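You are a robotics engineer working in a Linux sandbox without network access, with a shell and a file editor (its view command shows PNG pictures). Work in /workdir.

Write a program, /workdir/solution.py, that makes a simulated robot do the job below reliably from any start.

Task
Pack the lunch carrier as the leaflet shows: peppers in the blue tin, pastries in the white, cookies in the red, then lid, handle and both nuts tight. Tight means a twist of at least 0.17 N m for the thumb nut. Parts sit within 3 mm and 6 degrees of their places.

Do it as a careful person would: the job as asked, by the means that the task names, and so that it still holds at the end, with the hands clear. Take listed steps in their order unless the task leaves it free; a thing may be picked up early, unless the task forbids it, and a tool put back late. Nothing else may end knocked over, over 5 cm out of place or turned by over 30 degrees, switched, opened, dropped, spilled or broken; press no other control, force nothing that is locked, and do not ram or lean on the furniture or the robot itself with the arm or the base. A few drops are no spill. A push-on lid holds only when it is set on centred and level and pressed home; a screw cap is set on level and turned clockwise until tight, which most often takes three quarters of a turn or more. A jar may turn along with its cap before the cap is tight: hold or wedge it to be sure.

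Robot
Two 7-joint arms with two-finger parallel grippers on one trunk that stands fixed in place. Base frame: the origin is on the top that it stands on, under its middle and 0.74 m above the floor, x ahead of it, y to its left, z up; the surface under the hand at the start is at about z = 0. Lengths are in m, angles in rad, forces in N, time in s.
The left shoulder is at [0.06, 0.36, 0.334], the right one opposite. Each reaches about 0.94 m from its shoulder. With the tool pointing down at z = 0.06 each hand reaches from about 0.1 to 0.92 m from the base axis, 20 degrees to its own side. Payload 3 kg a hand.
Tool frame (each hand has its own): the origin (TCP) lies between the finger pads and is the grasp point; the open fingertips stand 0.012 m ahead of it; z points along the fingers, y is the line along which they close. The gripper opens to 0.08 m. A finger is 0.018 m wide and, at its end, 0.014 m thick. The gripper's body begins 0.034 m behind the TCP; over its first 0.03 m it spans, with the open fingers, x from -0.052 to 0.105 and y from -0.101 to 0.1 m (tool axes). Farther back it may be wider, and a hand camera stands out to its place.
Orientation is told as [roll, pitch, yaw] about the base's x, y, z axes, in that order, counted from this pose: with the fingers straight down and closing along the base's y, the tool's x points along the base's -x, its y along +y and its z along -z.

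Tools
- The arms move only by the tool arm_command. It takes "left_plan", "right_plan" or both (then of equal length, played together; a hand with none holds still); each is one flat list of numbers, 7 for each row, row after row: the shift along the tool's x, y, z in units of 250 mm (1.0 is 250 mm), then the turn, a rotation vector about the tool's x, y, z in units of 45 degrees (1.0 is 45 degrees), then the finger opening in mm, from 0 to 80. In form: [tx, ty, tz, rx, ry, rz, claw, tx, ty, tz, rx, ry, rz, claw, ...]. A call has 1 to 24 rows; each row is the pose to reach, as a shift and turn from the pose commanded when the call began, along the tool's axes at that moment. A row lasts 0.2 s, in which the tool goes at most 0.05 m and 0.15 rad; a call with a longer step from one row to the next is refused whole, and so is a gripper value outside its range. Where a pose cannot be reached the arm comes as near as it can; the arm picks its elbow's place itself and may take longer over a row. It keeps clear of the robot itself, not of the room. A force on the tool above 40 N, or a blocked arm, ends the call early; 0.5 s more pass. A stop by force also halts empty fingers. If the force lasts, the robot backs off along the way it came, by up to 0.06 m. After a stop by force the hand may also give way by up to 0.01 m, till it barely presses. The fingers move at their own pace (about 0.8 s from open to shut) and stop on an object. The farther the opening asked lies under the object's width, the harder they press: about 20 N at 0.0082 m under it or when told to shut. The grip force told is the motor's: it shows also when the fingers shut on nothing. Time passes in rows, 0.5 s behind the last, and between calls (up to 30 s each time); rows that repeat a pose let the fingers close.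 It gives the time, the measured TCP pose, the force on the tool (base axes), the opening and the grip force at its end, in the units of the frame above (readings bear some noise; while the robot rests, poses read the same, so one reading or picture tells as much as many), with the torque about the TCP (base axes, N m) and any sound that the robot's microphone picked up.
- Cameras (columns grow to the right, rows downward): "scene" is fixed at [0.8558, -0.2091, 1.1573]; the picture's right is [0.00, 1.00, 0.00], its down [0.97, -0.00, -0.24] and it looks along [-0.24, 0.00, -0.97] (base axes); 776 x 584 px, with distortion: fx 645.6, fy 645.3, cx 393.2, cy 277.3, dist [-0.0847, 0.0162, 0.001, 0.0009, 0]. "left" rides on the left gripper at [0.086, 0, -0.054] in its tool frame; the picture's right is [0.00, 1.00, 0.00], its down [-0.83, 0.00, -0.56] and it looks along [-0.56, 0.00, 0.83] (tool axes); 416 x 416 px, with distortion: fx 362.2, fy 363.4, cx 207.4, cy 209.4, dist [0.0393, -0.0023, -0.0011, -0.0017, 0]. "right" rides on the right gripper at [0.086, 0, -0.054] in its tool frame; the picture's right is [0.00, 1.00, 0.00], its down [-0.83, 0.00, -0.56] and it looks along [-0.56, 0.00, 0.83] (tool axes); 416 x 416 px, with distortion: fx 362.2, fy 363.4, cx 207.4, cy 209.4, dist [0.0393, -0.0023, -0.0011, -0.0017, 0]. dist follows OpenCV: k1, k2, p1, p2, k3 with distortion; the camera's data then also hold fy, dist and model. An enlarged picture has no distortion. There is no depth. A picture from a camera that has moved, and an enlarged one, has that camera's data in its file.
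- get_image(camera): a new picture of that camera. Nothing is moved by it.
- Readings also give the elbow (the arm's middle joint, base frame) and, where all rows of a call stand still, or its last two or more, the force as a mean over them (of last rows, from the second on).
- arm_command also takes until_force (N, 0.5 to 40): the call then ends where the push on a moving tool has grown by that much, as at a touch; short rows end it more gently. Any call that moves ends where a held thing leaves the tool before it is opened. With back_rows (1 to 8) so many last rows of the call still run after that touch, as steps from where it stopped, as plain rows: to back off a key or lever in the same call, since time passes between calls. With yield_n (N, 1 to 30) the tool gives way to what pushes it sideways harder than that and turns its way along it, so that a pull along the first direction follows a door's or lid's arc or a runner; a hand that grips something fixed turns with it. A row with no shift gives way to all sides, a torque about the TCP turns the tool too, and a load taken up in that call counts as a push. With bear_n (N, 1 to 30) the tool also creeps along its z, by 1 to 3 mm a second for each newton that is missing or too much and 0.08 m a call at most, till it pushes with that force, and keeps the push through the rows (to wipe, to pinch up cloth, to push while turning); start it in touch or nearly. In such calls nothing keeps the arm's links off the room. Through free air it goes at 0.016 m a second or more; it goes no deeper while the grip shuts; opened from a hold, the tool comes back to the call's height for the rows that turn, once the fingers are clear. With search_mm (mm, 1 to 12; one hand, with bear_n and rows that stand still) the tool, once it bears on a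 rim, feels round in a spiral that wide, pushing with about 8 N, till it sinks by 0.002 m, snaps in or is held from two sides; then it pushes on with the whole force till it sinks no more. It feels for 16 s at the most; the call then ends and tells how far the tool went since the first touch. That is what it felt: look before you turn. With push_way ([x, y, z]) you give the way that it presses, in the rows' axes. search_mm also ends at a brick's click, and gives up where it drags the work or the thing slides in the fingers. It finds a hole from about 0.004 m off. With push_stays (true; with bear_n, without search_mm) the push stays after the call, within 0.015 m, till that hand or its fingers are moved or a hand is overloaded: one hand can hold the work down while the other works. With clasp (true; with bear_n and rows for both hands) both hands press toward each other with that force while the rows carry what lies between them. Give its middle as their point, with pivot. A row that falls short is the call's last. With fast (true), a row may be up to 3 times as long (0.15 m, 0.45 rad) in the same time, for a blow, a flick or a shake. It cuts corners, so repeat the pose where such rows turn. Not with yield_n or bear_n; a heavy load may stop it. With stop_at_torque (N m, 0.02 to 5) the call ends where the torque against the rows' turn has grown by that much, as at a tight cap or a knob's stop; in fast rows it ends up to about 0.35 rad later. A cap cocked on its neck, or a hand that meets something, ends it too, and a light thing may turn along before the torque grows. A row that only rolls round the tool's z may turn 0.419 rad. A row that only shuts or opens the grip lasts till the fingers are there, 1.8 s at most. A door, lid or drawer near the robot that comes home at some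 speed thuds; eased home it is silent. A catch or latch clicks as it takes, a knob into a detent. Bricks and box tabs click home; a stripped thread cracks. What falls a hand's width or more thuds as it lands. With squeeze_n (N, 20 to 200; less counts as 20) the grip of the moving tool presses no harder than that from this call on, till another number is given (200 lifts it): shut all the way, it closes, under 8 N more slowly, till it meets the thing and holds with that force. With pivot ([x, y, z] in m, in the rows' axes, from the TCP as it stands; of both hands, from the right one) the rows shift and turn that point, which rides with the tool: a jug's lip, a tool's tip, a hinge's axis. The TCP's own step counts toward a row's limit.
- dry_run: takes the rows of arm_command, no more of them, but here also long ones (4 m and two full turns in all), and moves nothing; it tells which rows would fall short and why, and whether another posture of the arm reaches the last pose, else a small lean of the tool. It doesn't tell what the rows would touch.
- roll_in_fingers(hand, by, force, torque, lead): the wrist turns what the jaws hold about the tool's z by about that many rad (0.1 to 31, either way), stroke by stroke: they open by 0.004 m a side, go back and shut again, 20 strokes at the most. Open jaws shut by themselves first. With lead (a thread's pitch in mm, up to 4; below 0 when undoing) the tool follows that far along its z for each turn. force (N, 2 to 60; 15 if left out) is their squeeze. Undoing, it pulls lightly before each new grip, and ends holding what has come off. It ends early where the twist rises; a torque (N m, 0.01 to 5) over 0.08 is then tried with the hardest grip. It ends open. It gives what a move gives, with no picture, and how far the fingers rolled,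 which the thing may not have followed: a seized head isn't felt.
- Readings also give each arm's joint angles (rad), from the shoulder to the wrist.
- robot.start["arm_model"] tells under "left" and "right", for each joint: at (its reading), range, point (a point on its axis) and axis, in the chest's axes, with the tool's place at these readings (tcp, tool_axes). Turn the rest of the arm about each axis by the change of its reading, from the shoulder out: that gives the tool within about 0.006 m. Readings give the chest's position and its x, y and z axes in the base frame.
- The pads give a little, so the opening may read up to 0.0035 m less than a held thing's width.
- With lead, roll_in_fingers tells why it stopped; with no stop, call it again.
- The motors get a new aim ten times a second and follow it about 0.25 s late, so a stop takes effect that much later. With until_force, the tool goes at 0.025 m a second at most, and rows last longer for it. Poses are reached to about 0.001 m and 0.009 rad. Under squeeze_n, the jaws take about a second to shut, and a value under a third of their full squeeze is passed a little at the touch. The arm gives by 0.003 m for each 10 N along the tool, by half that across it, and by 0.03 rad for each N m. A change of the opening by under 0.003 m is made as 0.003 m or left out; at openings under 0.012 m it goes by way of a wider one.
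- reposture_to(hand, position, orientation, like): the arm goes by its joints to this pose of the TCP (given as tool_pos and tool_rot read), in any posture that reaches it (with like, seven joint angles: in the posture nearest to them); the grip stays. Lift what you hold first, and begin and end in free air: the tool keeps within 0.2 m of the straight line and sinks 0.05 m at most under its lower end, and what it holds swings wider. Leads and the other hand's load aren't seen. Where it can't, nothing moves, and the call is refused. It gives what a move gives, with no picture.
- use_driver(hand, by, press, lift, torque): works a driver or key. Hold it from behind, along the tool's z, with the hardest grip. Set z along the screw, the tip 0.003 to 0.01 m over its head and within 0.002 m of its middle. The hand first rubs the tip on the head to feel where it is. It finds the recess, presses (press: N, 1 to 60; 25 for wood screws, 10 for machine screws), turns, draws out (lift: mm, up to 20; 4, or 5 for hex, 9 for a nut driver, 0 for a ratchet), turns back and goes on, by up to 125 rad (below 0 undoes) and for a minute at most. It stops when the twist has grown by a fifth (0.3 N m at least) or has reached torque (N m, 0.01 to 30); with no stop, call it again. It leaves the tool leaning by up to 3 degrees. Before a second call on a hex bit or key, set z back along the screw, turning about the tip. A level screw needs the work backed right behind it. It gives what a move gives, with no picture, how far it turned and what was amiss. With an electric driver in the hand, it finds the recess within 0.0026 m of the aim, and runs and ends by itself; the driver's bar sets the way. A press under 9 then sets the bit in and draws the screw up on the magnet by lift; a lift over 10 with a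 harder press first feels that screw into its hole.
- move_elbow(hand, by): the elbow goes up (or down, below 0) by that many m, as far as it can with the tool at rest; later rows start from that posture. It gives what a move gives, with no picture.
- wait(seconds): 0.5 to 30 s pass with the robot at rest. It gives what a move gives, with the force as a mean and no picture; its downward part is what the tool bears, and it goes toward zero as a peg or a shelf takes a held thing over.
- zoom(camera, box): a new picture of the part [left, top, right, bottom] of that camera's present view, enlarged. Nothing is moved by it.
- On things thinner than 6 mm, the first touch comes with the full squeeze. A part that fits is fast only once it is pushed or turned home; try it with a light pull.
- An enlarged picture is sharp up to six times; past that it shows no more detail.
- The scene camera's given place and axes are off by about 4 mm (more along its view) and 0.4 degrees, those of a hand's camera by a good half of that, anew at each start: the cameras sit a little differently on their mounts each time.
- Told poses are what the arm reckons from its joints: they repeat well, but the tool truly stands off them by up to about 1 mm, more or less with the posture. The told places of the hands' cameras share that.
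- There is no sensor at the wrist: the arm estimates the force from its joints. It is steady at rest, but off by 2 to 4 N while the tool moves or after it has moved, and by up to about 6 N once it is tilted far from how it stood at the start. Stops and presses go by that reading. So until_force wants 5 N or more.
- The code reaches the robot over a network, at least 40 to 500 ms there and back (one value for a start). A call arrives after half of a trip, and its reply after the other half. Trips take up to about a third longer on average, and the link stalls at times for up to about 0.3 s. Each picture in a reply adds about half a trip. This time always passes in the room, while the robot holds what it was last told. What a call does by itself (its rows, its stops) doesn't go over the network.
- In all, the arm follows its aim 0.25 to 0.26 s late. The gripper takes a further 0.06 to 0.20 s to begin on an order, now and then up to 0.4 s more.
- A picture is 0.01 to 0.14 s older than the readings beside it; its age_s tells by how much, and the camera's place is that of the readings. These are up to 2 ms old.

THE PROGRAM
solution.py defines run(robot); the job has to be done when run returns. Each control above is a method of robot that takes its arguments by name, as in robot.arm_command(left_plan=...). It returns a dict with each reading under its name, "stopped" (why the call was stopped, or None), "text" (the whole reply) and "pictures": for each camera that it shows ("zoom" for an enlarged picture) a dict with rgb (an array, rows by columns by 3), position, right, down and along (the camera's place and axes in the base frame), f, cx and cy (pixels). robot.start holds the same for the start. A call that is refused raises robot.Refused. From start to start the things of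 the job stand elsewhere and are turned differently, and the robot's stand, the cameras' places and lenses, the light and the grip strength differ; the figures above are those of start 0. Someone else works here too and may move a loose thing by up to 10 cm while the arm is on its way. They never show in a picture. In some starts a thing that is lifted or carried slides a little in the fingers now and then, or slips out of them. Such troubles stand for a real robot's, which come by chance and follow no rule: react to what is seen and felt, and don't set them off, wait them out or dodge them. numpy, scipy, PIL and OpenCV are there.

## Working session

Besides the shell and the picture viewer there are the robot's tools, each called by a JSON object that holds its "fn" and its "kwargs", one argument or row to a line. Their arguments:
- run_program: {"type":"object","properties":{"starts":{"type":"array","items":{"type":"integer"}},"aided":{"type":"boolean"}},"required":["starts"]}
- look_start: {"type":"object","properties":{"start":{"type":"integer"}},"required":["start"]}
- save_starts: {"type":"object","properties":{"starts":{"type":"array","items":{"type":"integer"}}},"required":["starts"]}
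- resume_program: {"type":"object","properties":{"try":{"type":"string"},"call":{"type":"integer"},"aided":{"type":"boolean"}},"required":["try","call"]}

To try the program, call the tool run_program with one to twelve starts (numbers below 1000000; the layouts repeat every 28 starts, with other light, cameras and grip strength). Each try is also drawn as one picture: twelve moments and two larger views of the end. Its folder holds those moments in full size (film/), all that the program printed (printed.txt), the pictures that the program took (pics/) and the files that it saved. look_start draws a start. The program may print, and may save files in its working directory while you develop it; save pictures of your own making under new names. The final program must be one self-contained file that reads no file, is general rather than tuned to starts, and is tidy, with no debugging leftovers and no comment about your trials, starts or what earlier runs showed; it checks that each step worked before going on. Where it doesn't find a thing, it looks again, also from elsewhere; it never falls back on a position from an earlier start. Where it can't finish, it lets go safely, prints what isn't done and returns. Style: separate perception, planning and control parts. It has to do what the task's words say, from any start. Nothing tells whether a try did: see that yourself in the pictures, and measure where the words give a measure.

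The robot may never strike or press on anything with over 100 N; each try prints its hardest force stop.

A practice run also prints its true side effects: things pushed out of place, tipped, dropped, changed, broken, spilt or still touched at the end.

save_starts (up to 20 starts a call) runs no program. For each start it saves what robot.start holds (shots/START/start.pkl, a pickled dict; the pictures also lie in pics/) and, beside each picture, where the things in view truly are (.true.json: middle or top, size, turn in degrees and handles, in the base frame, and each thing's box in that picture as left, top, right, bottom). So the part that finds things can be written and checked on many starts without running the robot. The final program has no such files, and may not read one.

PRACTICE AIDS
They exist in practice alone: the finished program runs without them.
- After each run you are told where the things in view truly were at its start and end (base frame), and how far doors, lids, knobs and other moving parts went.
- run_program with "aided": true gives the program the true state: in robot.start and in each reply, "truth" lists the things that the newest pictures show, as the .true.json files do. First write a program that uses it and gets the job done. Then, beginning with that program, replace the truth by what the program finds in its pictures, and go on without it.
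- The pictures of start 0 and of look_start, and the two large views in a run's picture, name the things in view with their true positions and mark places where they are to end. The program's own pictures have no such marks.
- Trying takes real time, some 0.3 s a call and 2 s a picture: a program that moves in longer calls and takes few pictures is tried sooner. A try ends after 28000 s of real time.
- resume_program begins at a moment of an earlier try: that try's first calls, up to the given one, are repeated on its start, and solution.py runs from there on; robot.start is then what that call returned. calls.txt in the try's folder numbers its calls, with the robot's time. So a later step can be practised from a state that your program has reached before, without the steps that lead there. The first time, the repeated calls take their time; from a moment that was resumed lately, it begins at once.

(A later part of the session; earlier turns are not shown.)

```bash
cd /workdir; cat src/d_plan.py
```

```text
# ======================================================================================================
# Planning: routes and viewpoints
# ======================================================================================================

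ROW_SHIFT, ROW_TURN, ROW_ROLL = 0.045, 0.135, 0.4  # the most that a row may do
HEADROOM = 15 * MM


def attitude(heading, lean=0.0):
    """Tool axes for a hand whose camera faces along the heading; a positive lean swings the camera up."""
    return turn(Z, heading) @ turn(Y, lean) @ DOWN


def heading_of(tool):
    return Pose(R=tool.R @ DOWN).yaw


def bearing(vector):
    return float(np.arctan2(vector[1], vector[0]))


def eye_pose(target, distance, heading, slant):
    """The tool pose from which the camera looks at the target, by `slant` off the vertical."""
    axes = attitude(heading, CAMERA_TILT - slant)
    return Pose(target - distance * axes @ CAMERA.R[:, 2] - axes @ CAMERA_AT, axes)


class Terrain:
    """The height of whatever stands on the table, with each thing widened by a margin."""
    LOW, HIGH = REACH_LOW - 0.15, REACH_HIGH + 0.15

    def __init__(self, bodies, margin):
        self.step = np.clip(margin / 3, 0.7 * MM, 4 * MM)
        self.heights = np.zeros(((self.HIGH - self.LOW) / self.step).astype(int), np.float32)
        for body in bodies:
            for solid in body.shape.solids:
                self.add(solid, body.pose, margin)

    def cells(self, points):
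        return np.clip(((points[:, :2] - self.LOW) / self.step).round().astype(int), 0, np.array(self.heights.shape) - 1)

    def add(self, solid, pose, margin):
        points = pose(solid.points)
        first, last = self.cells(np.array([points.min(0) - margin, points.max(0) + margin]))
        window = np.s_[first[0]:last[0] + 1, first[1]:last[1] + 1]
        places = np.stack(np.mgrid[window], -1) * self.step + self.LOW - pose.p[:2]
        normals = solid.planes[:, :3] @ pose.R.T
        slack = margin * np.hypot(normals[:, 0], normals[:, 1]) - solid.planes[:, 3] - places @ normals[:, :2].T
        upper = normals[:, 2] > -1e-4
        top = (slack[..., upper] / np.maximum(normals[upper, 2], 1e-4)).min(-1)
        covered = top >= (slack[..., ~upper] / normals[~upper, 2]).max(-1)
        if solid.floor is not None:
            top[np.linalg.norm(places, axis=-1) < TIN_INSIDE * MM - margin] = solid.floor * MM
        self.heights[window] = np.maximum(self.heights[window], np.where(covered, top + pose.p[2], 0))

    def gap(self, points):
        """How far the points may sink before one of them touches; below zero, how far they must rise."""
        return float((points[:, 2] - self.heights[tuple(self.cells(points).T)]).min())


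def straight(start, *goals, pace=1.0):
    """Rows along straight lines through the goals."""
    route = []
    for goal in goals:
        distance, angle = start.gap(goal)
        count = int(max(distance / ROW_SHIFT, angle / ROW_TURN) / pace) + 1
        route += [start.toward(goal, (k + 1) / count) for k in range(count)]
        start = goal
    return route


def sweep(start, goal, swing, count):
    """Poses from the start to the goal, with the heading swung by the given angle on the way."""
    unswung = goal.turned(turn(Z, -swing))
    return [start.toward(unswung, share).turned(turn(Z, swing * share)) for share in np.linspace(0, 1, count + 1)]


def transit(start, goal, swing, terrain, hull):
    """Rows from the start to the goal that take the points `hull(pose)` over the terrain, and no higher."""
    distance, angle = start.gap(goal.turned(turn(Z, -swing)))
    poses = sweep(start, goal, swing, int(max(distance / 0.02, (angle + abs(swing)) / 0.12)) + 1)
    needed = np.array([pose.p[2] + max(0, HEADROOM - terrain.gap(hull(pose))) for pose in poses])
    needed = np.maximum(needed, np.maximum(np.r_[needed[1:], 0], np.r_[0, needed[:-1]]) - 5 * MM)
    apart = np.abs(np.arange(len(poses))[:, None] - np.arange(len(poses)))
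    needed = (needed - apart * 0.025).max(1)
    heights = np.minimum(np.maximum.accumulate(needed), np.maximum.accumulate(needed[::-1])[::-1])
    raised = [Pose((*pose.p[:2], height), pose.R) for pose, height in zip(poses, heights)]
    route, fine = [start], straight(start, *raised, goal, pace=0.2)
    for pose, following in zip(fine, fine[1:]):
        distance, angle = route[-1].gap(following)
        if distance > ROW_SHIFT or angle > ROW_TURN:
            route.append(pose)
    return route[1:] + [goal]


def watch_posts(frame, side):
    """Two poses from which the hand of a side (1 is left, -1 right) can watch the other one work on the carrier."""
    return [eye_pose(frame.pose.p + Z * ROD_TOP * MM, 0.42, -side * heading * DEG, 60 * DEG) for heading in (60, 120)]


# ======================================================================================================
# Planning: the places on the carrier, and grips
# ======================================================================================================

SEATS = {'blue tin': 4.3, 'white tin': 54.2, 'red tin': 92.2, 'lid': 122.0, 'handle': 148.0, 'nut': 151.8}
THREAD_START, PITCH = 158.0, 1.0
QUADRANTS = [(22.7, 22.7), (-22.7, -22.7), (-22.7, 22.7), (22.7, -22.7)]
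FILLINGS = {  # each tin's food, and the places in it
    'blue tin': ('pepper', QUADRANTS),
    'white tin': ('pastry', [(27.7, 0), (-27.7, 0)]),
    'red tin': ('cookie', QUADRANTS),
}
FOODS = [food for food, _ in FILLINGS.values()]
HEADINGS = np.arange(0, 360, 15) * DEG
FOOD_YAWS = np.array([0, -10, 10, -20, 20, -30, 30]) * DEG
STROKE = 110 * DEG  # how far the fingers can turn a nut beside the handle


@dataclass
class Place:
    """Where a part belongs, in millimetres over the frame or over the topmost tin, and its possible yaws there."""
    kind: str
    spot: tuple
    yaws: tuple
    on_tin: bool = False

    def base(self, table):
        return table.top if self.on_tin else table.frame

    def poses(self, table):
        return [self.base(table).pose @ Pose(np.array(self.spot) * MM, turn(Z, yaw)) for yaw in self.yaws]

    def height(self, table):
        return self.poses(table)[0].p[2]

    def entry(self, table):
        """The height of the part's base at which it meets the rods, or the lid its tin."""
        if self.kind == 'lid':
            return self.height(table) + TIN_FOOT * MM
        return (ROD_TOP - TIN_HEIGHT.get(self.kind, LUG_BOTTOM) + LUG_BOTTOM) * MM

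    def nearest(self, table, pose):
        return min(self.poses(table), key=lambda target: target.gap(pose)[1])

    def error(self, table, body):
        """How far a body is from this place, and by what angle."""
        target = self.nearest(table, body.pose)
        angle = body.pose.tilt if body.shape.round else target.gap(body.pose)[1]
        return np.linalg.norm(target(body.shape.centre) - body.centre), angle


def leaflet_order():
    """All places, in the order in which the leaflet fills them.

    A food's x points to the middle of its tin. A nut's place is where it stops on its rod before it is turned.
    """
    both_ways, places = (0, np.pi), []
    for tin, (food, spots) in FILLINGS.items():
        places.append(Place(tin, (0, 0, SEATS[tin]), both_ways))
        places += [Place(food, (x, y, TIN_FLOOR), bearing((-x, -y)) + FOOD_YAWS, on_tin=True) for x, y in spots]
    places.append(Place('lid', (0, 0, SEATS['lid'] - SEATS['red tin']), HEADINGS, on_tin=True))
    places.append(Place('handle', (0, 0, SEATS['handle']), both_ways))
    return places + [Place('nut', (side * ROD_X, 0, THREAD_START), both_ways) for side in SIDES]


@dataclass
class Hold:
    """How a part is held, in millimetres and degrees."""
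    width: float
    claw: float  # the opening to ask for; food is soft or brittle, and is barely squeezed
    height: float  # of the TCP over the part's base
    inset: float = 0.0  # of the TCP toward the tin's middle, so that the fingertips clear its wall
    lean: float = 0.0  # of the hand toward the tin's middle, so that it clears the rods


HOLDS = {
    'pepper': Hold(39, 35, 33, 6.2, 13), 'pastry': Hold(50, 47, 21, 7, 6), 'cookie': Hold(40, 37, 16.5, 6, 6),
    'nut': Hold(24.6, 0, 15.5), 'lid': Hold(25.4, 0, 28.5), 'handle': Hold(15.5, 0, 36.2),
    **{name: Hold(8, 0, height - 5) for name, height in TIN_HEIGHT.items()},
}
FOOD_DROP = 24 * MM  # the most that food may fall into its place, where the fingers can't follow it down


@dataclass
class Grip:
    """The tool's pose in a part's frame, the part's width there, and how much less this grip is liked."""
    pose: Pose
    width: float
    cost: float = 0.0
    play: float = 13 * MM

    @property
    def wide(self):
        """The opening on the way to the part."""
        return min(self.width + self.play, 80 * MM)

    @property
    def slack(self):
        """The opening that just lets go of the part."""
        return self.width + 2.7 * MM


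def usual_grips(kind):
    """The grips by which a part is put into the carrier; for round parts, those at one heading."""
    hold = HOLDS[kind]
    point, width = Z * hold.height * MM, hold.width * MM
    if kind in TIN_HEIGHT:
        wall = (TIN_INSIDE + TIN_OUTSIDE) / 2 * MM * Y
        return [Grip(Pose(point + side * wall, attitude(heading)), width) for side in SIDES for heading in (0, np.pi)]
    if kind == 'handle':
        return [Grip(Pose(point, turn(X, roll * DEG) @ attitude(heading)), width, abs(roll) / 8)
                for roll in (0, -12, 12, -24, 24) for heading in (0, np.pi)]
    if kind in FOODS:
        point, lean = point + X * hold.inset * MM, hold.lean * DEG
        return [Grip(Pose(point, attitude(heading, sign * lean)), width, flipped + cramped, play * MM)
                for heading, sign, flipped in ((0, 1, 0), (np.pi, -1, 2)) for play, cramped in ((13, 0), (4, 9))]
    return [Grip(Pose(point, DOWN), width)]


def righting_grips(body, offsets=((0, 0), (3, 3), (6, 7))):
    """Grips that close along the level axis about which a fallen part must turn to stand.

    The offsets move the grip toward the part's top and away from the table.
    """
    height, width = (24, 72) if body.kind == 'handle' else (HOLDS[body.kind].height * 0.73, HOLDS[body.kind].width)
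    up = body.pose.R.T @ Z
    away = turn(Z, np.sign(up[1]) * np.pi / 2 if body.kind == 'handle' else bearing(up))
    leans = np.arange(0, body.pose.tilt + 2 * DEG, 4 * DEG)
    return [Grip(Pose(away @ (raised, 0, height + along) * MM, away @ turn(Y, lean) @ turn(Z, flip) @ DOWN),
                 width * MM, raised / 4)
            for lean, flip, (along, raised) in itertools.product(leans, (0, np.pi), offsets)]


def cramped_grips(body):
    """Slanted, shallow and narrow variants of the plain grips, good enough to move a part out of a tight corner."""
    if body.fallen:
        plain = sorted(righting_grips(body, [(2, 3.5)]), key=lambda grip: (body.pose.R @ grip.pose.R)[2, 2])[:2]
    elif body.kind in TIN_HEIGHT:
        plain = [Grip(Pose(R=turn(Z, angle * DEG)) @ grip.pose, grip.width, abs(angle) / 30)
                 for grip in usual_grips(body.kind) for angle in (0, -45, 45)]
    else:
        hold = HOLDS[body.kind]
        plain = [Grip(Pose(Z * hold.height * MM, attitude(heading)), hold.width * MM)
                 for heading in (0, np.pi)[:1 if body.shape.round else 2]]
    variants = itertools.product(plain, (0, -16, 16, -32, 32), (0, -4, 4), (0, 3, 5.8), (13, 5))
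    return [Grip(grip.pose @ Pose(np.array([aside, 0, -back]) * MM, turn(Y, lean * DEG)), grip.width,
                 grip.cost + abs(lean) / 16 + abs(aside) / 4 + back + (13 - play) / 4, play * MM)
            for grip, lean, aside, back, play in variants]


class Room:
    """Judges how much room the hand has among some bodies when it comes straight down."""
    MARGINS, COSTS, CLEARANCE = (7 * MM, 4 * MM, 2 * MM), (0.0, 1.5, 5.0), 1.2 * MM

    def __init__(self, bodies):
        self.terrains = [Terrain(bodies, margin) for margin in self.MARGINS]
        self.rough = Terrain(bodies, 12 * MM)

    def cost(self, points):
        """Nothing for ample room, more for less, and infinity where the points don't fit."""
        fits = (cost for cost, terrain in zip(self.COSTS, self.terrains) if terrain.gap(points) > self.CLEARANCE)
        return next(fits, np.inf)

    def link_cost(self, points):
        """The same for the arm's links, whose place is known only roughly."""
        gap = self.rough.gap(points)
        return np.inf if gap < 0 else max(0.0, 10 - gap / (3 * MM))

    def rise(self, points):
        """How far the points must rise to fit."""
        return max(0.0, self.CLEARANCE - self.terrains[-1].gap(points))


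@dataclass
class Transfer:
    """One way to move a part: with which arm and grip, from where, and to where."""
    arm: object
    grip: Grip
    origin: Pose
    target: Pose

    @property
    def pick(self):
        return self.origin @ self.grip.pose

    @property
    def release(self):
        return self.target @ self.grip.pose


def transfers(arms, body, grips, targets, others, drop=0.0):
    """The ways to bring a body to a target, or to at most `drop` over it, that leave room for the hand. Best first."""
    room, own = Room(others), Room([body])
    origins = [body.pose.spun(angle) for angle in HEADINGS] if body.shape.round and not body.fallen else [body.pose]
    swings = (-STROKE / 2, STROKE / 2) if body.kind == 'nut' else (0,)

    def picks(arm, grip):
        for origin in origins:
            tool = origin @ grip.pose
            hand = tool(hand_skin(grip.wide))
            cost = room.cost(hand) + own.cost(hand) + room.link_cost(link_skin(arm.shoulder, tool)) + arm.strain(tool)
            if cost < np.inf:
                yield 8 * arms.index(arm) + grip.cost + cost + arm.duration(arm.tool, tool), origin

    def releases(arm, grip):
        for number, target in enumerate(targets):
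            tool = target @ grip.pose
            hand = tool(hand_skin(grip.slack))
            rise = room.rise(hand)
            if rise <= drop:
                cost = room.cost(hand + Z * (rise + 1e-4)) + room.link_cost(link_skin(arm.shoulder, tool.raised(rise)))
                cost += max(arm.strain(tool.spun(swing)) for swing in swings)
                yield cost + rise / (4 * MM) + (0.4 * number if drop else 0), target

    starts = [(arm, grip, list(picks(arm, grip))) for arm in arms for grip in grips]
    starts = sorted((start for start in starts if start[2]), key=lambda start: min(cost for cost, _ in start[2]))
    whole = ((arm, grip, firsts, list(releases(arm, grip))) for arm, grip, firsts in starts)
    ways = []
    for arm, grip, firsts, seconds in itertools.islice((entry for entry in whole if entry[3]), 24):
        for (first, origin), (second, target) in itertools.product(firsts, seconds):
            way = Transfer(arm, grip, origin, target)
            ways.append((first + second + arm.duration(way.pick, way.release), way))
    return [way for cost, way in sorted(ways, key=lambda entry: entry[0]) if cost < np.inf]


def release_pose(arm, target, carrier):
    """The tool pose at which to let go of food: as deep as the opened fingers fit, if need be a little off the wall."""
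    terrain, options = Terrain(carrier, 1.5 * MM), []
    for inward in (0, 0.6 * MM, 1.2 * MM):
        tool = arm.bringing(target @ Pose(X * inward))
        rise = max(0, -terrain.gap(tool(hand_skin(arm.transfer.grip.slack)))) + Room.CLEARANCE
        options.append((rise + 4 * inward, tool.raised(rise)))
    return min(options, key=lambda option: option[0])[1]


def free_spots(table, body, radius):
    """Points on the mats where the body would have nothing within the radius.

    Those come first that are roomy, far from tall things, and near the body.
    """
    spots = np.vstack([mat.pose(corners(*(np.linspace(-reach, reach, 7) for reach in
                                          (mat.shape.solids[0].points.max(0)[:2] - radius) / MM), (MAT_TOP,)))
                       for mat in table.mats])
    skins = np.vstack([other.skin[::5] for other in table.bodies(but=body) if other not in table.mats])
    room, off_tall, off_body = (np.linalg.norm(spots[:, None, :2] - points[:, :2], axis=2).min(1)
                                for points in (skins, skins[skins[:, 2] > 0.1], body.centre[None]))
    merit = np.minimum(room, radius + 60 * MM) + 0.3 * np.minimum(off_tall, 0.18) - 0.12 * np.abs(off_body - 0.1)
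    return [spots[k] for k in np.argsort(-merit) if room[k] > radius + 15 * MM]
```

```bash
cd /workdir; cat src/e_control.py
```

```text
# ======================================================================================================
# Control: routes to arm commands
# ======================================================================================================

ROWS_PER_CALL = 24
WRIST_MIDDLE, WRIST_SPAN = -45 * DEG, 164 * DEG  # the last joint's range, to either side of its middle
TOUCH, PUSH = 6.0, 12.0  # newtons
TIGHT = 0.17  # newton metres
TWIST_STEP = 9 * DEG
OFF_NUT = (HOLDS['nut'].width + 6) * MM  # the opening at which the fingers pass round a nut
HOVER = (ROD_TOP + 14) * MM  # the height of a part's base over the carrier, before it goes down


class Mishap(Exception):
    """A step did not go as planned."""


class Arm:
    """One arm: its latest readings, its camera and what it carries."""

    def __init__(self, robot, side):
        self.robot, self.side = robot, side
        self.sign = 1 if side == 'left' else -1
        self.shoulder = np.array(robot.start['chest position']) + robot.start['arm_model'][side]['point'][0]
        self.lens = robot.start['pictures'][side]
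        self.parking = Pose(self.shoulder + (0.42, self.sign * 0.14, 0.02), DOWN)
        self.mount = None  # the correction of the camera's told place, once it is calibrated
        self.other = None
        self.load = None  # the carried body, with its pose in the tool frame
        self.transfer = None  # how it was taken
        self.read(robot.start)
        self.aim, self.claw = self.tool, self.opening  # what the arm and the fingers were last told

    def read(self, reply):
        angles = Rotation.from_euler('xyz', reply[f'{self.side}_tool_rot'])
        self.tool = Pose(reply[f'{self.side}_tool_pos'], angles.as_matrix() @ DOWN)
        self.opening = reply[f'{self.side}_gripper_width']
        self.squeeze = reply[f'{self.side}_gripper_force']
        self.torque = np.array(reply[f'{self.side}_ft_torque'])
        self.joints = np.array(reply[f'{self.side}_joint angles'])

    @property
    def carried(self):
        return self.load and self.load.at(self.tool @ self.load.pose)

    @property
    def pinching(self):
        """Whether the fingers have stopped on something."""
        return self.squeeze > 1.5 and self.opening > self.claw + 0.5 * MM

    @property
    def firmness(self):
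        """How firmly the load's pose in the fingers is known."""
        return belief((2.5, 0.6, 2.5), (1.5, 2 if self.load.kind in FOODS else 4, 2), self.tool.R)

    def pause(self, seconds):
        self.read(self.robot.wait(seconds=seconds))

    def hold(self, body):
        self.load = body.at(self.tool.inverse() @ body.pose)

    def bringing(self, target):
        """The tool pose that brings the load to a pose. A round load keeps the spin at which it was taken."""
        return target @ self.load.pose.inverse()

    def hull(self, tool):
        """Points all over the hand and its load, and under the arm's links."""
        points = [tool(hand_skin(max(self.opening, self.claw))), link_skin(self.shoulder, tool)]
        return np.vstack(points + ([tool(self.load.skin)] if self.load else []))

    def distance(self, point):
        return float(np.linalg.norm((point - self.shoulder)[:2]))

    def wrist(self, tool):
        """About how far the last joint would stand off the middle of its range at a pose."""
        return wrap(self.sign * (heading_of(tool) - bearing(tool.p - self.shoulder)) - WRIST_MIDDLE)

    def swing(self, goal):
        """By how much the heading must change on the way to the goal, keeping within the wrist's range."""
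        now = self.joints[6] - WRIST_MIDDLE
        now += wrap(self.wrist(self.tool) - now)
        sideways = wrap(bearing(goal.p - self.shoulder) - bearing(self.tool.p - self.shoulder))
        return self.sign * (self.wrist(goal) - now) + sideways

    def duration(self, start, goal):
        return 0.2 * max(np.linalg.norm(goal.p - start.p) / ROW_SHIFT, abs(self.wrist(goal) - self.wrist(start)) / ROW_TURN)

    def strain(self, tool):
        """A charge, comparable to seconds, for a pose near the arm's limits."""
        stretch = np.linalg.norm(tool(-Z * WRIST_BACK) - self.shoulder)
        return np.inf if stretch > 0.84 else 30 * max(0, abs(self.wrist(tool)) - WRIST_SPAN + 0.35) + 100 * max(0, stretch - 0.72)

    def is_at(self, goal, distance=6 * MM, angle=2 * DEG):
        return all(np.less(self.tool.gap(goal), (distance, angle)))

    def plan(self, route):
        """A route's poses as rows, counted from the last aim. A number in a route sets the fingers."""
        rows, back, pose, claw, spin = [], self.aim.inverse(), self.aim, self.claw, np.zeros(3)
        for item in route:
            pose, claw = (item, claw) if isinstance(item, Pose) else (pose, item)
            step = back @ pose
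            short = turn_vector(step.R)
            spin = min(short, short - 2 * np.pi * unit(short), key=lambda option: np.linalg.norm(option - spin))
            rows.append([*step.p / 0.25, *spin / (45 * DEG), float(np.clip(claw / MM, 0, 80))])
        return rows

    def reaches(self, goal):
        """Whether the arm can get over a pose and then down to it."""
        lead = Pose((*goal.p[:2], max(goal.p[2] + 0.05, 0.21)), goal.R)
        route = sweep(self.tool, lead, self.swing(lead), 10)[1:] + [goal]
        reply = self.robot.dry_run(**{f'{self.side}_plan': np.ravel(self.plan(route)).tolist()})
        return 'fall short' not in reply['text']

    def run(self, route, **options):
        """Play a route. Returns why it was stopped, if it was."""
        return play({self: route}, **options)

    def go(self, *goals, pace=1.0, **options):
        """Go straight through some poses. Returns why the move was stopped, if it was."""
        for _ in range(3):
            stopped = self.run(straight(self.aim, *goals, pace=pace), **options)
            if not slipped(stopped):
                return stopped
            goals = goals[-1:]
        raise Mishap('the grip does not hold')

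    def rise(self, height, pace=1.0):
        if self.go(self.aim.raised(height), pace=pace):
            raise Mishap('the hand is held down')

    def clear_off(self):
        """Go straight up until the load is higher than the rods, or the empty hand higher than the whole carrier."""
        missing = (HOVER if self.load else HOVER + 25 * MM) - self.hull(self.tool)[:, 2].min()
        if missing > 2 * MM:
            self.rise(missing)

    def feel(self, *goals, force=TOUCH):
        """Go straight through some poses, slowly. Returns whether a touch of that force ended the move."""
        return bool(self.go(*goals, pace=0.5, until_force=force))

    def grip(self, kind):
        """Close on a part. Food is held by the opening alone, which is asked for again where the fingers overshoot."""
        claw = HOLDS[kind].claw * MM
        for _ in range(3):
            self.run([claw], squeeze_n=20 if kind in FOODS else 200)
            if self.opening > claw - 1.5 * MM:
                break

    def let_go(self, opening):
        self.run([opening])
        self.load = self.transfer = None

    def roll(self, start, angle):
        """Rows that only turn the tool about its own axis; clockwise, seen from above, for a positive angle."""
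        count = int(abs(angle) / ROW_ROLL) + 1
        return [start.spun(angle * (k + 1) / count) for k in range(count)]

    def regrip(self, middle):
        """Let go of a nut, turn back to where a stroke begins, and take hold of it again."""
        rows = self.roll(self.aim, turn_vector(self.aim.R.T @ middle.spun(-STROKE / 2).R)[2])
        self.run([OFF_NUT, *rows, rows[-1], 0.0], squeeze_n=200)
        if not self.pinching:
            raise Mishap('the nut is not between the fingers')

    def stroke(self, middle):
        """Take a new hold of a nut and turn it clockwise. Returns whether its ribs were felt to slip past the pads."""
        self.regrip(middle)
        before = self.opening
        if self.run(self.roll(self.aim, STROKE)):
            raise Mishap('the turn of a nut was stopped')
        return abs(self.opening - before) > 0.3 * MM

    def twist(self, middle):
        """Turn a nut in small steps until it resists. Returns the torque that it bears, read against open fingers."""
        self.regrip(middle)
        before = self.torque[2]
        for _ in range(int(STROKE / TWIST_STEP)):
            self.run([self.aim.spun(TWIST_STEP)])
            if self.torque[2] - before > 1.5 * TIGHT:
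                break
        held = self.torque[2]
        self.let_go(OFF_NUT)
        return held - self.torque[2]

    def blinds(self):
        return [(solid, pose, 2 * MM) for solid, pose in hand_pieces(self.tool, self.opening)]

    def look(self, centre=None, radius=None):
        """A picture from the hand's camera; enlarged round a ball, if one is given."""
        if centre is None:
            picture = self.robot.get_image(camera=self.side)['pictures'][self.side]
        else:
            seen = (self.tool @ CAMERA @ (self.mount or Pose())).inverse()(centre)
            depth, edge = max(seen[2], 0.03), min(self.lens['rgb'].shape[:2])
            half = np.clip(self.lens['f'] * radius / depth * np.linalg.norm(seen) / depth, edge / 12, edge / 2)
            middle = np.clip(seen[:2] / depth * self.lens['f'] + (self.lens['cx'], self.lens['cy']), half, edge - half)
            box = np.r_[middle - half, middle + half].round().astype(int).tolist()
            picture = self.robot.zoom(camera=self.side, box=box)['pictures']['zoom']
        return View(picture, self.mount, self.blinds()[:2 * len(FINGER)] + self.other.blinds())


def slipped(stopped):
    """Whether a call ended because the grip went slack. A light grip does that without losing its load, too."""
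    return 'left the tool' in (stopped or '')


def play(routes, **options):
    """Play one call's worth of the routes of one or both arms together. Returns why it was stopped, if it was."""
    plans = {arm: arm.plan(route[:ROWS_PER_CALL]) for arm, route in routes.items()}
    count = max(map(len, plans.values()))
    flat = {f'{arm.side}_plan': np.ravel(rows + rows[-1:] * (count - len(rows))).tolist() for arm, rows in plans.items()}
    reply = next(iter(plans)).robot.arm_command(**flat, **options)
    for arm, rows in plans.items():
        arm.read(reply)
        arm.other.read(reply)
        last = np.array(rows[-1])
        arm.aim, arm.claw = arm.aim @ Pose(last[:3] * 0.25, turn(last[3:6], 45 * DEG)), last[6] * MM
        on_course = not reply['stopped'] and arm.is_at(arm.aim, 2 * MM, DEG)
        arm.aim = arm.aim.toward(arm.tool, 0.35 if on_course else 1)  # the joints move in steps, so readings scatter
    return reply['stopped']


# ======================================================================================================
# Control: what the two arms do together, guided by their cameras
# ======================================================================================================

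TOURS = (  # what the left and the right camera look at: x, y, the distance, and the slant in degrees
    [((0.48, 0.15, 0.56, 15), (0.46, -0.42, 0.60, 22)), ((0.52, 0.25, 0.45, 0), (0.48, -0.28, 0.52, 0)),
     ((0.52, 0.03, 0.45, 0), (0.50, -0.52, 0.52, 0))],
    [((0.62, 0.00, 0.45, 15), (0.58, -0.60, 0.50, 15)), ((0.60, 0.40, 0.45, 15), (0.55, -0.20, 0.45, 15)),
     ((0.42, 0.35, 0.50, 0), (0.34, -0.30, 0.50, 0))],
)


class Crew:
    """Both arms, and what they know of the table."""

    def __init__(self, robot):
        self.robot = robot
        self.left, self.right = self.arms = Arm(robot, 'left'), Arm(robot, 'right')
        self.left.other, self.right.other = self.right, self.left
        self.table = Table()

    def travel(self, goals):
        """Take one or both hands through free air to their goals."""
        terrain = Terrain(self.table.bodies(), 15 * MM)
        for _ in range(6):
            routes = {arm: transit(arm.aim, goal, arm.swing(goal), terrain, arm.hull) for arm, goal in goals.items()
                      if not arm.is_at(goal, 3 * MM, DEG)}
            if not routes:
                break
            stopped = play(routes)
            if slipped(stopped):
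                for arm in routes:
                    if arm.load:
                        self.check_load(arm)
            elif stopped:
                raise Mishap(f'a move was stopped: {stopped}')
        if not all(arm.is_at(goal, 15 * MM, 4 * DEG) for arm, goal in goals.items()):
            raise Mishap('a hand did not get to its goal')

    def post(self, arm):
        return min(watch_posts(self.table.frame, arm.sign), key=lambda post: arm.duration(arm.tool, post))

    def make_way(self, arm, points):
        """Take the other hand out of the way of this one, which is going to work at some points."""
        def clear(pose):
            return all(arm.sign * (point - pose.p)[1] > 0.08 and np.linalg.norm((point - pose.p)[:2]) > 0.24 for point in points)

        if not clear(arm.other.tool):
            posts = sorted(watch_posts(self.table.frame, -arm.sign), key=lambda post: arm.other.duration(arm.other.tool, post))
            self.travel({arm.other: next(filter(clear, posts), arm.other.parking)})

    def watch(self, arm, centre, radius, count):
        """Pictures from one or both of an arm's watch posts."""
        views = []
        for post in sorted(watch_posts(self.table.frame, arm.sign), key=lambda post: arm.duration(arm.tool, post))[:count]:
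            if not arm.is_at(post, 20 * MM, 4 * DEG):
                self.travel({arm: post})
            views.append(arm.look(centre, radius))
        return views

    def survey(self):
        """Look the table over, from a second set of places too if need be, and find everything anew."""
        shots = []
        for tour in TOURS:
            for stop in tour:
                self.travel({arm: eye_pose(np.array([x, y, 0]), distance, 0, slant * DEG)
                             for arm, (x, y, distance, slant) in zip(self.arms, stop)})
                shots += [(arm, arm.look()) for arm in self.arms]
            views = [view for _, view in shots]
            if self.table.locate_carrier(views):
                for arm, view in shots:
                    view.mount = arm.mount or self.calibrate(arm)
                if self.table.locate_parts(views):
                    return
        if not self.table.carrier:
            raise Mishap('the frame is not to be seen')

    def calibrate(self, arm):
        """Find how a camera sits on its mount, by looking at the frame from three sides."""
        frame, views = self.table.frame, []
        self.make_way(arm, [frame.centre + 0.2 * side * Y for side in SIDES])
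        for turned, distance in ((80, 0.25), (0, 0.32), (-80, 0.25)):
            heading = bearing(frame.centre - arm.shoulder) + arm.sign * turned * DEG
            self.travel({arm: eye_pose(frame.centre, distance, heading, CAMERA_TILT)})
            views.append(arm.look(frame.centre, 0.115))
        fit_well([frame], views, [RESTING], 6 * MM, calibrate=True)
        if frame.quality < PRESENT:
            raise Mishap('the frame is not where it was seen')
        arm.mount = views[0].mount
        return arm.mount

    def look_round(self, centre, distance):
        """Two pictures of a spot from above, taken from two sides by the nearer arm."""
        arm = min(self.arms, key=lambda arm: arm.distance(centre))
        self.make_way(arm, [centre - 0.1 * arm.sign * Y])
        views, ahead = [], bearing(centre - arm.shoulder)
        for heading in sorted((ahead - 50 * DEG, ahead + 50 * DEG), key=lambda heading: abs(wrap(heading - heading_of(arm.tool)))):
            self.travel({arm: eye_pose(centre, distance, heading, 30 * DEG)})
            views.append(arm.look())
        return views

    def look_in(self, arm, place, tin):
        """Two pictures of a place in a tin: from where the hand is, and from a quarter turn further round."""
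        views = [arm.look(tin.centre, 0.085)]
        heading = heading_of(arm.tool) - np.sign(arm.wrist(arm.tool)) * arm.sign * 75 * DEG
        self.travel({arm: eye_pose(place, (HOVER + 0.1 - place[2]) / np.cos(22 * DEG), heading, 22 * DEG)})
        return views + [arm.look(tin.centre, 0.085)]

    def inspect(self, body):
        """Look at a part on the table, or round where it lay, and note how it lies now."""
        others = [other for other in self.table.bodies(but=body) if other not in self.table.mats]
        found = find(self.look_round(body.centre, 0.24 + body.shape.radius), {body.kind: 1}, self.table.mats, others)
        if not found:
            raise Mishap(f'the {body.kind} is not where it was seen')
        body.pose = found[0].pose

    def choose(self, body, grips, targets, drop=0.0):
        """The best way to bring a body to one of the targets that an arm can really go, if there is any."""
        favourite = self.right if body.kind in (*TIN_HEIGHT, 'lid') else self.left
        verdicts = {}

        def within_reach(way, pose):
            key = (way.arm, *pose.p.round(4), *pose.R.round(3).ravel())
            if key not in verdicts and len(verdicts) < 40:
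                self.make_way(way.arm, [way.pick.p, way.target.p])
                verdicts[key] = way.arm.reaches(pose)
            return verdicts.get(key)

        ways = transfers((favourite, favourite.other), body, grips, targets, self.table.bodies(but=body), drop)
        return next((way for way in ways if within_reach(way, way.release) and within_reach(way, way.pick)), None)

    def pick(self, body, way):
        """Take a part up. Returns False, with its pose corrected, if it doesn't lie as was thought."""
        arm, grip = way.arm, way.grip
        lead = (70 if body.kind in TIN_HEIGHT else 45) * MM
        self.make_way(arm, [way.pick.p])
        arm.claw = grip.wide
        self.travel({arm: way.pick.raised(lead)})
        others = [other for other in self.table.bodies(but=body) if other not in self.table.fixtures]
        seen = refit(body.at(way.origin), [arm.look()], None if self.table.lodges(body) else self.table.mats, others)
        pick = seen.pose @ grip.pose
        if seen.quality < PRESENT:
            self.inspect(body)
            return False
        body.pose = seen.pose
        if any(np.greater(pick.gap(way.pick), (7 * MM, 10 * DEG))):
            return False
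        if arm.feel(pick.raised(lead - 15 * MM), pick):
            raise Mishap(f'the fingers met something on their way down to the {body.kind}')
        arm.grip(body.kind)
        self.table.loose.remove(body)
        arm.hold(seen.at(seen.pose.shifted(arm.tool.R[:, 1] * ((arm.tool.p - pick.p) @ arm.tool.R[:, 1]))))
        arm.transfer = Transfer(arm, grip, seen.pose, way.target)
        arm.rise(25 * MM, pace=0.4)
        self.check_load(arm)
        return True

    def holds(self, arm):
        """Whether the load is still in the fingers; how it sits there is noted. Food is held too lightly to be felt."""
        held, view = arm.carried, arm.look()
        fit_well([held], [view], [arm.firmness], 4 * MM)
        seen = held.quality * paint_match(held, [view]) > PRESENT
        if seen:
            arm.hold(held)
        if held.kind in FOODS:
            return seen
        if not arm.pinching:
            arm.pause(1.0)
        return arm.pinching

    def check_load(self, arm):
        """See that the load is still in the fingers. Returns by what angle it has turned in them."""
        before = arm.load
        if not self.holds(arm):
            raise Mishap(f'the {before.kind} is not in the fingers')
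        return before.pose.gap(arm.load.pose)[1]

    def set_down(self, arm, target):
        """Stand the load on the table."""
        self.make_way(arm, [target.p])
        self.travel({arm: arm.bringing(target).raised(25 * MM)})
        arm.feel(arm.bringing(target).raised(MM))
        self.table.loose.append(arm.load.at(target))
        arm.let_go(arm.transfer.grip.wide)
        arm.rise(40 * MM)

    def free_hands(self):
        """Put back what a hand holds, and take both hands up and away from what they were at."""
        for arm in self.arms:
            if arm.load and self.holds(arm):
                origin = arm.load.at(arm.transfer.origin)
                if self.table.lodges(origin):
                    spot = free_spots(self.table, origin, origin.shape.radius)[0]
                    origin = origin.at(Pose(spot, turn(Z, origin.pose.yaw)))
                arm.clear_off()
                self.set_down(arm, origin.pose)
            elif arm.load or arm.pinching:
                arm.let_go(arm.opening + 4 * MM)
            arm.clear_off()

    def gauge(self, arm, views, base):
        """Measure the load and a part of the carrier in the same pictures, so that the cameras' errors cancel."""
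        held, seen = arm.carried, base.at(base.pose)
        scenery = [body for body in self.table.carrier if body is not base]
        fit_well([held, seen], views, [arm.firmness, STANDING], 3.5 * MM, scenery)
        if seen.quality < PRESENT:
            raise Mishap('the carrier is not where it was seen')
        if held.quality < PRESENT:
            raise Mishap(f'the {held.kind} is not in the fingers')
        arm.hold(held)
        self.table.follow(base, seen.pose)
```

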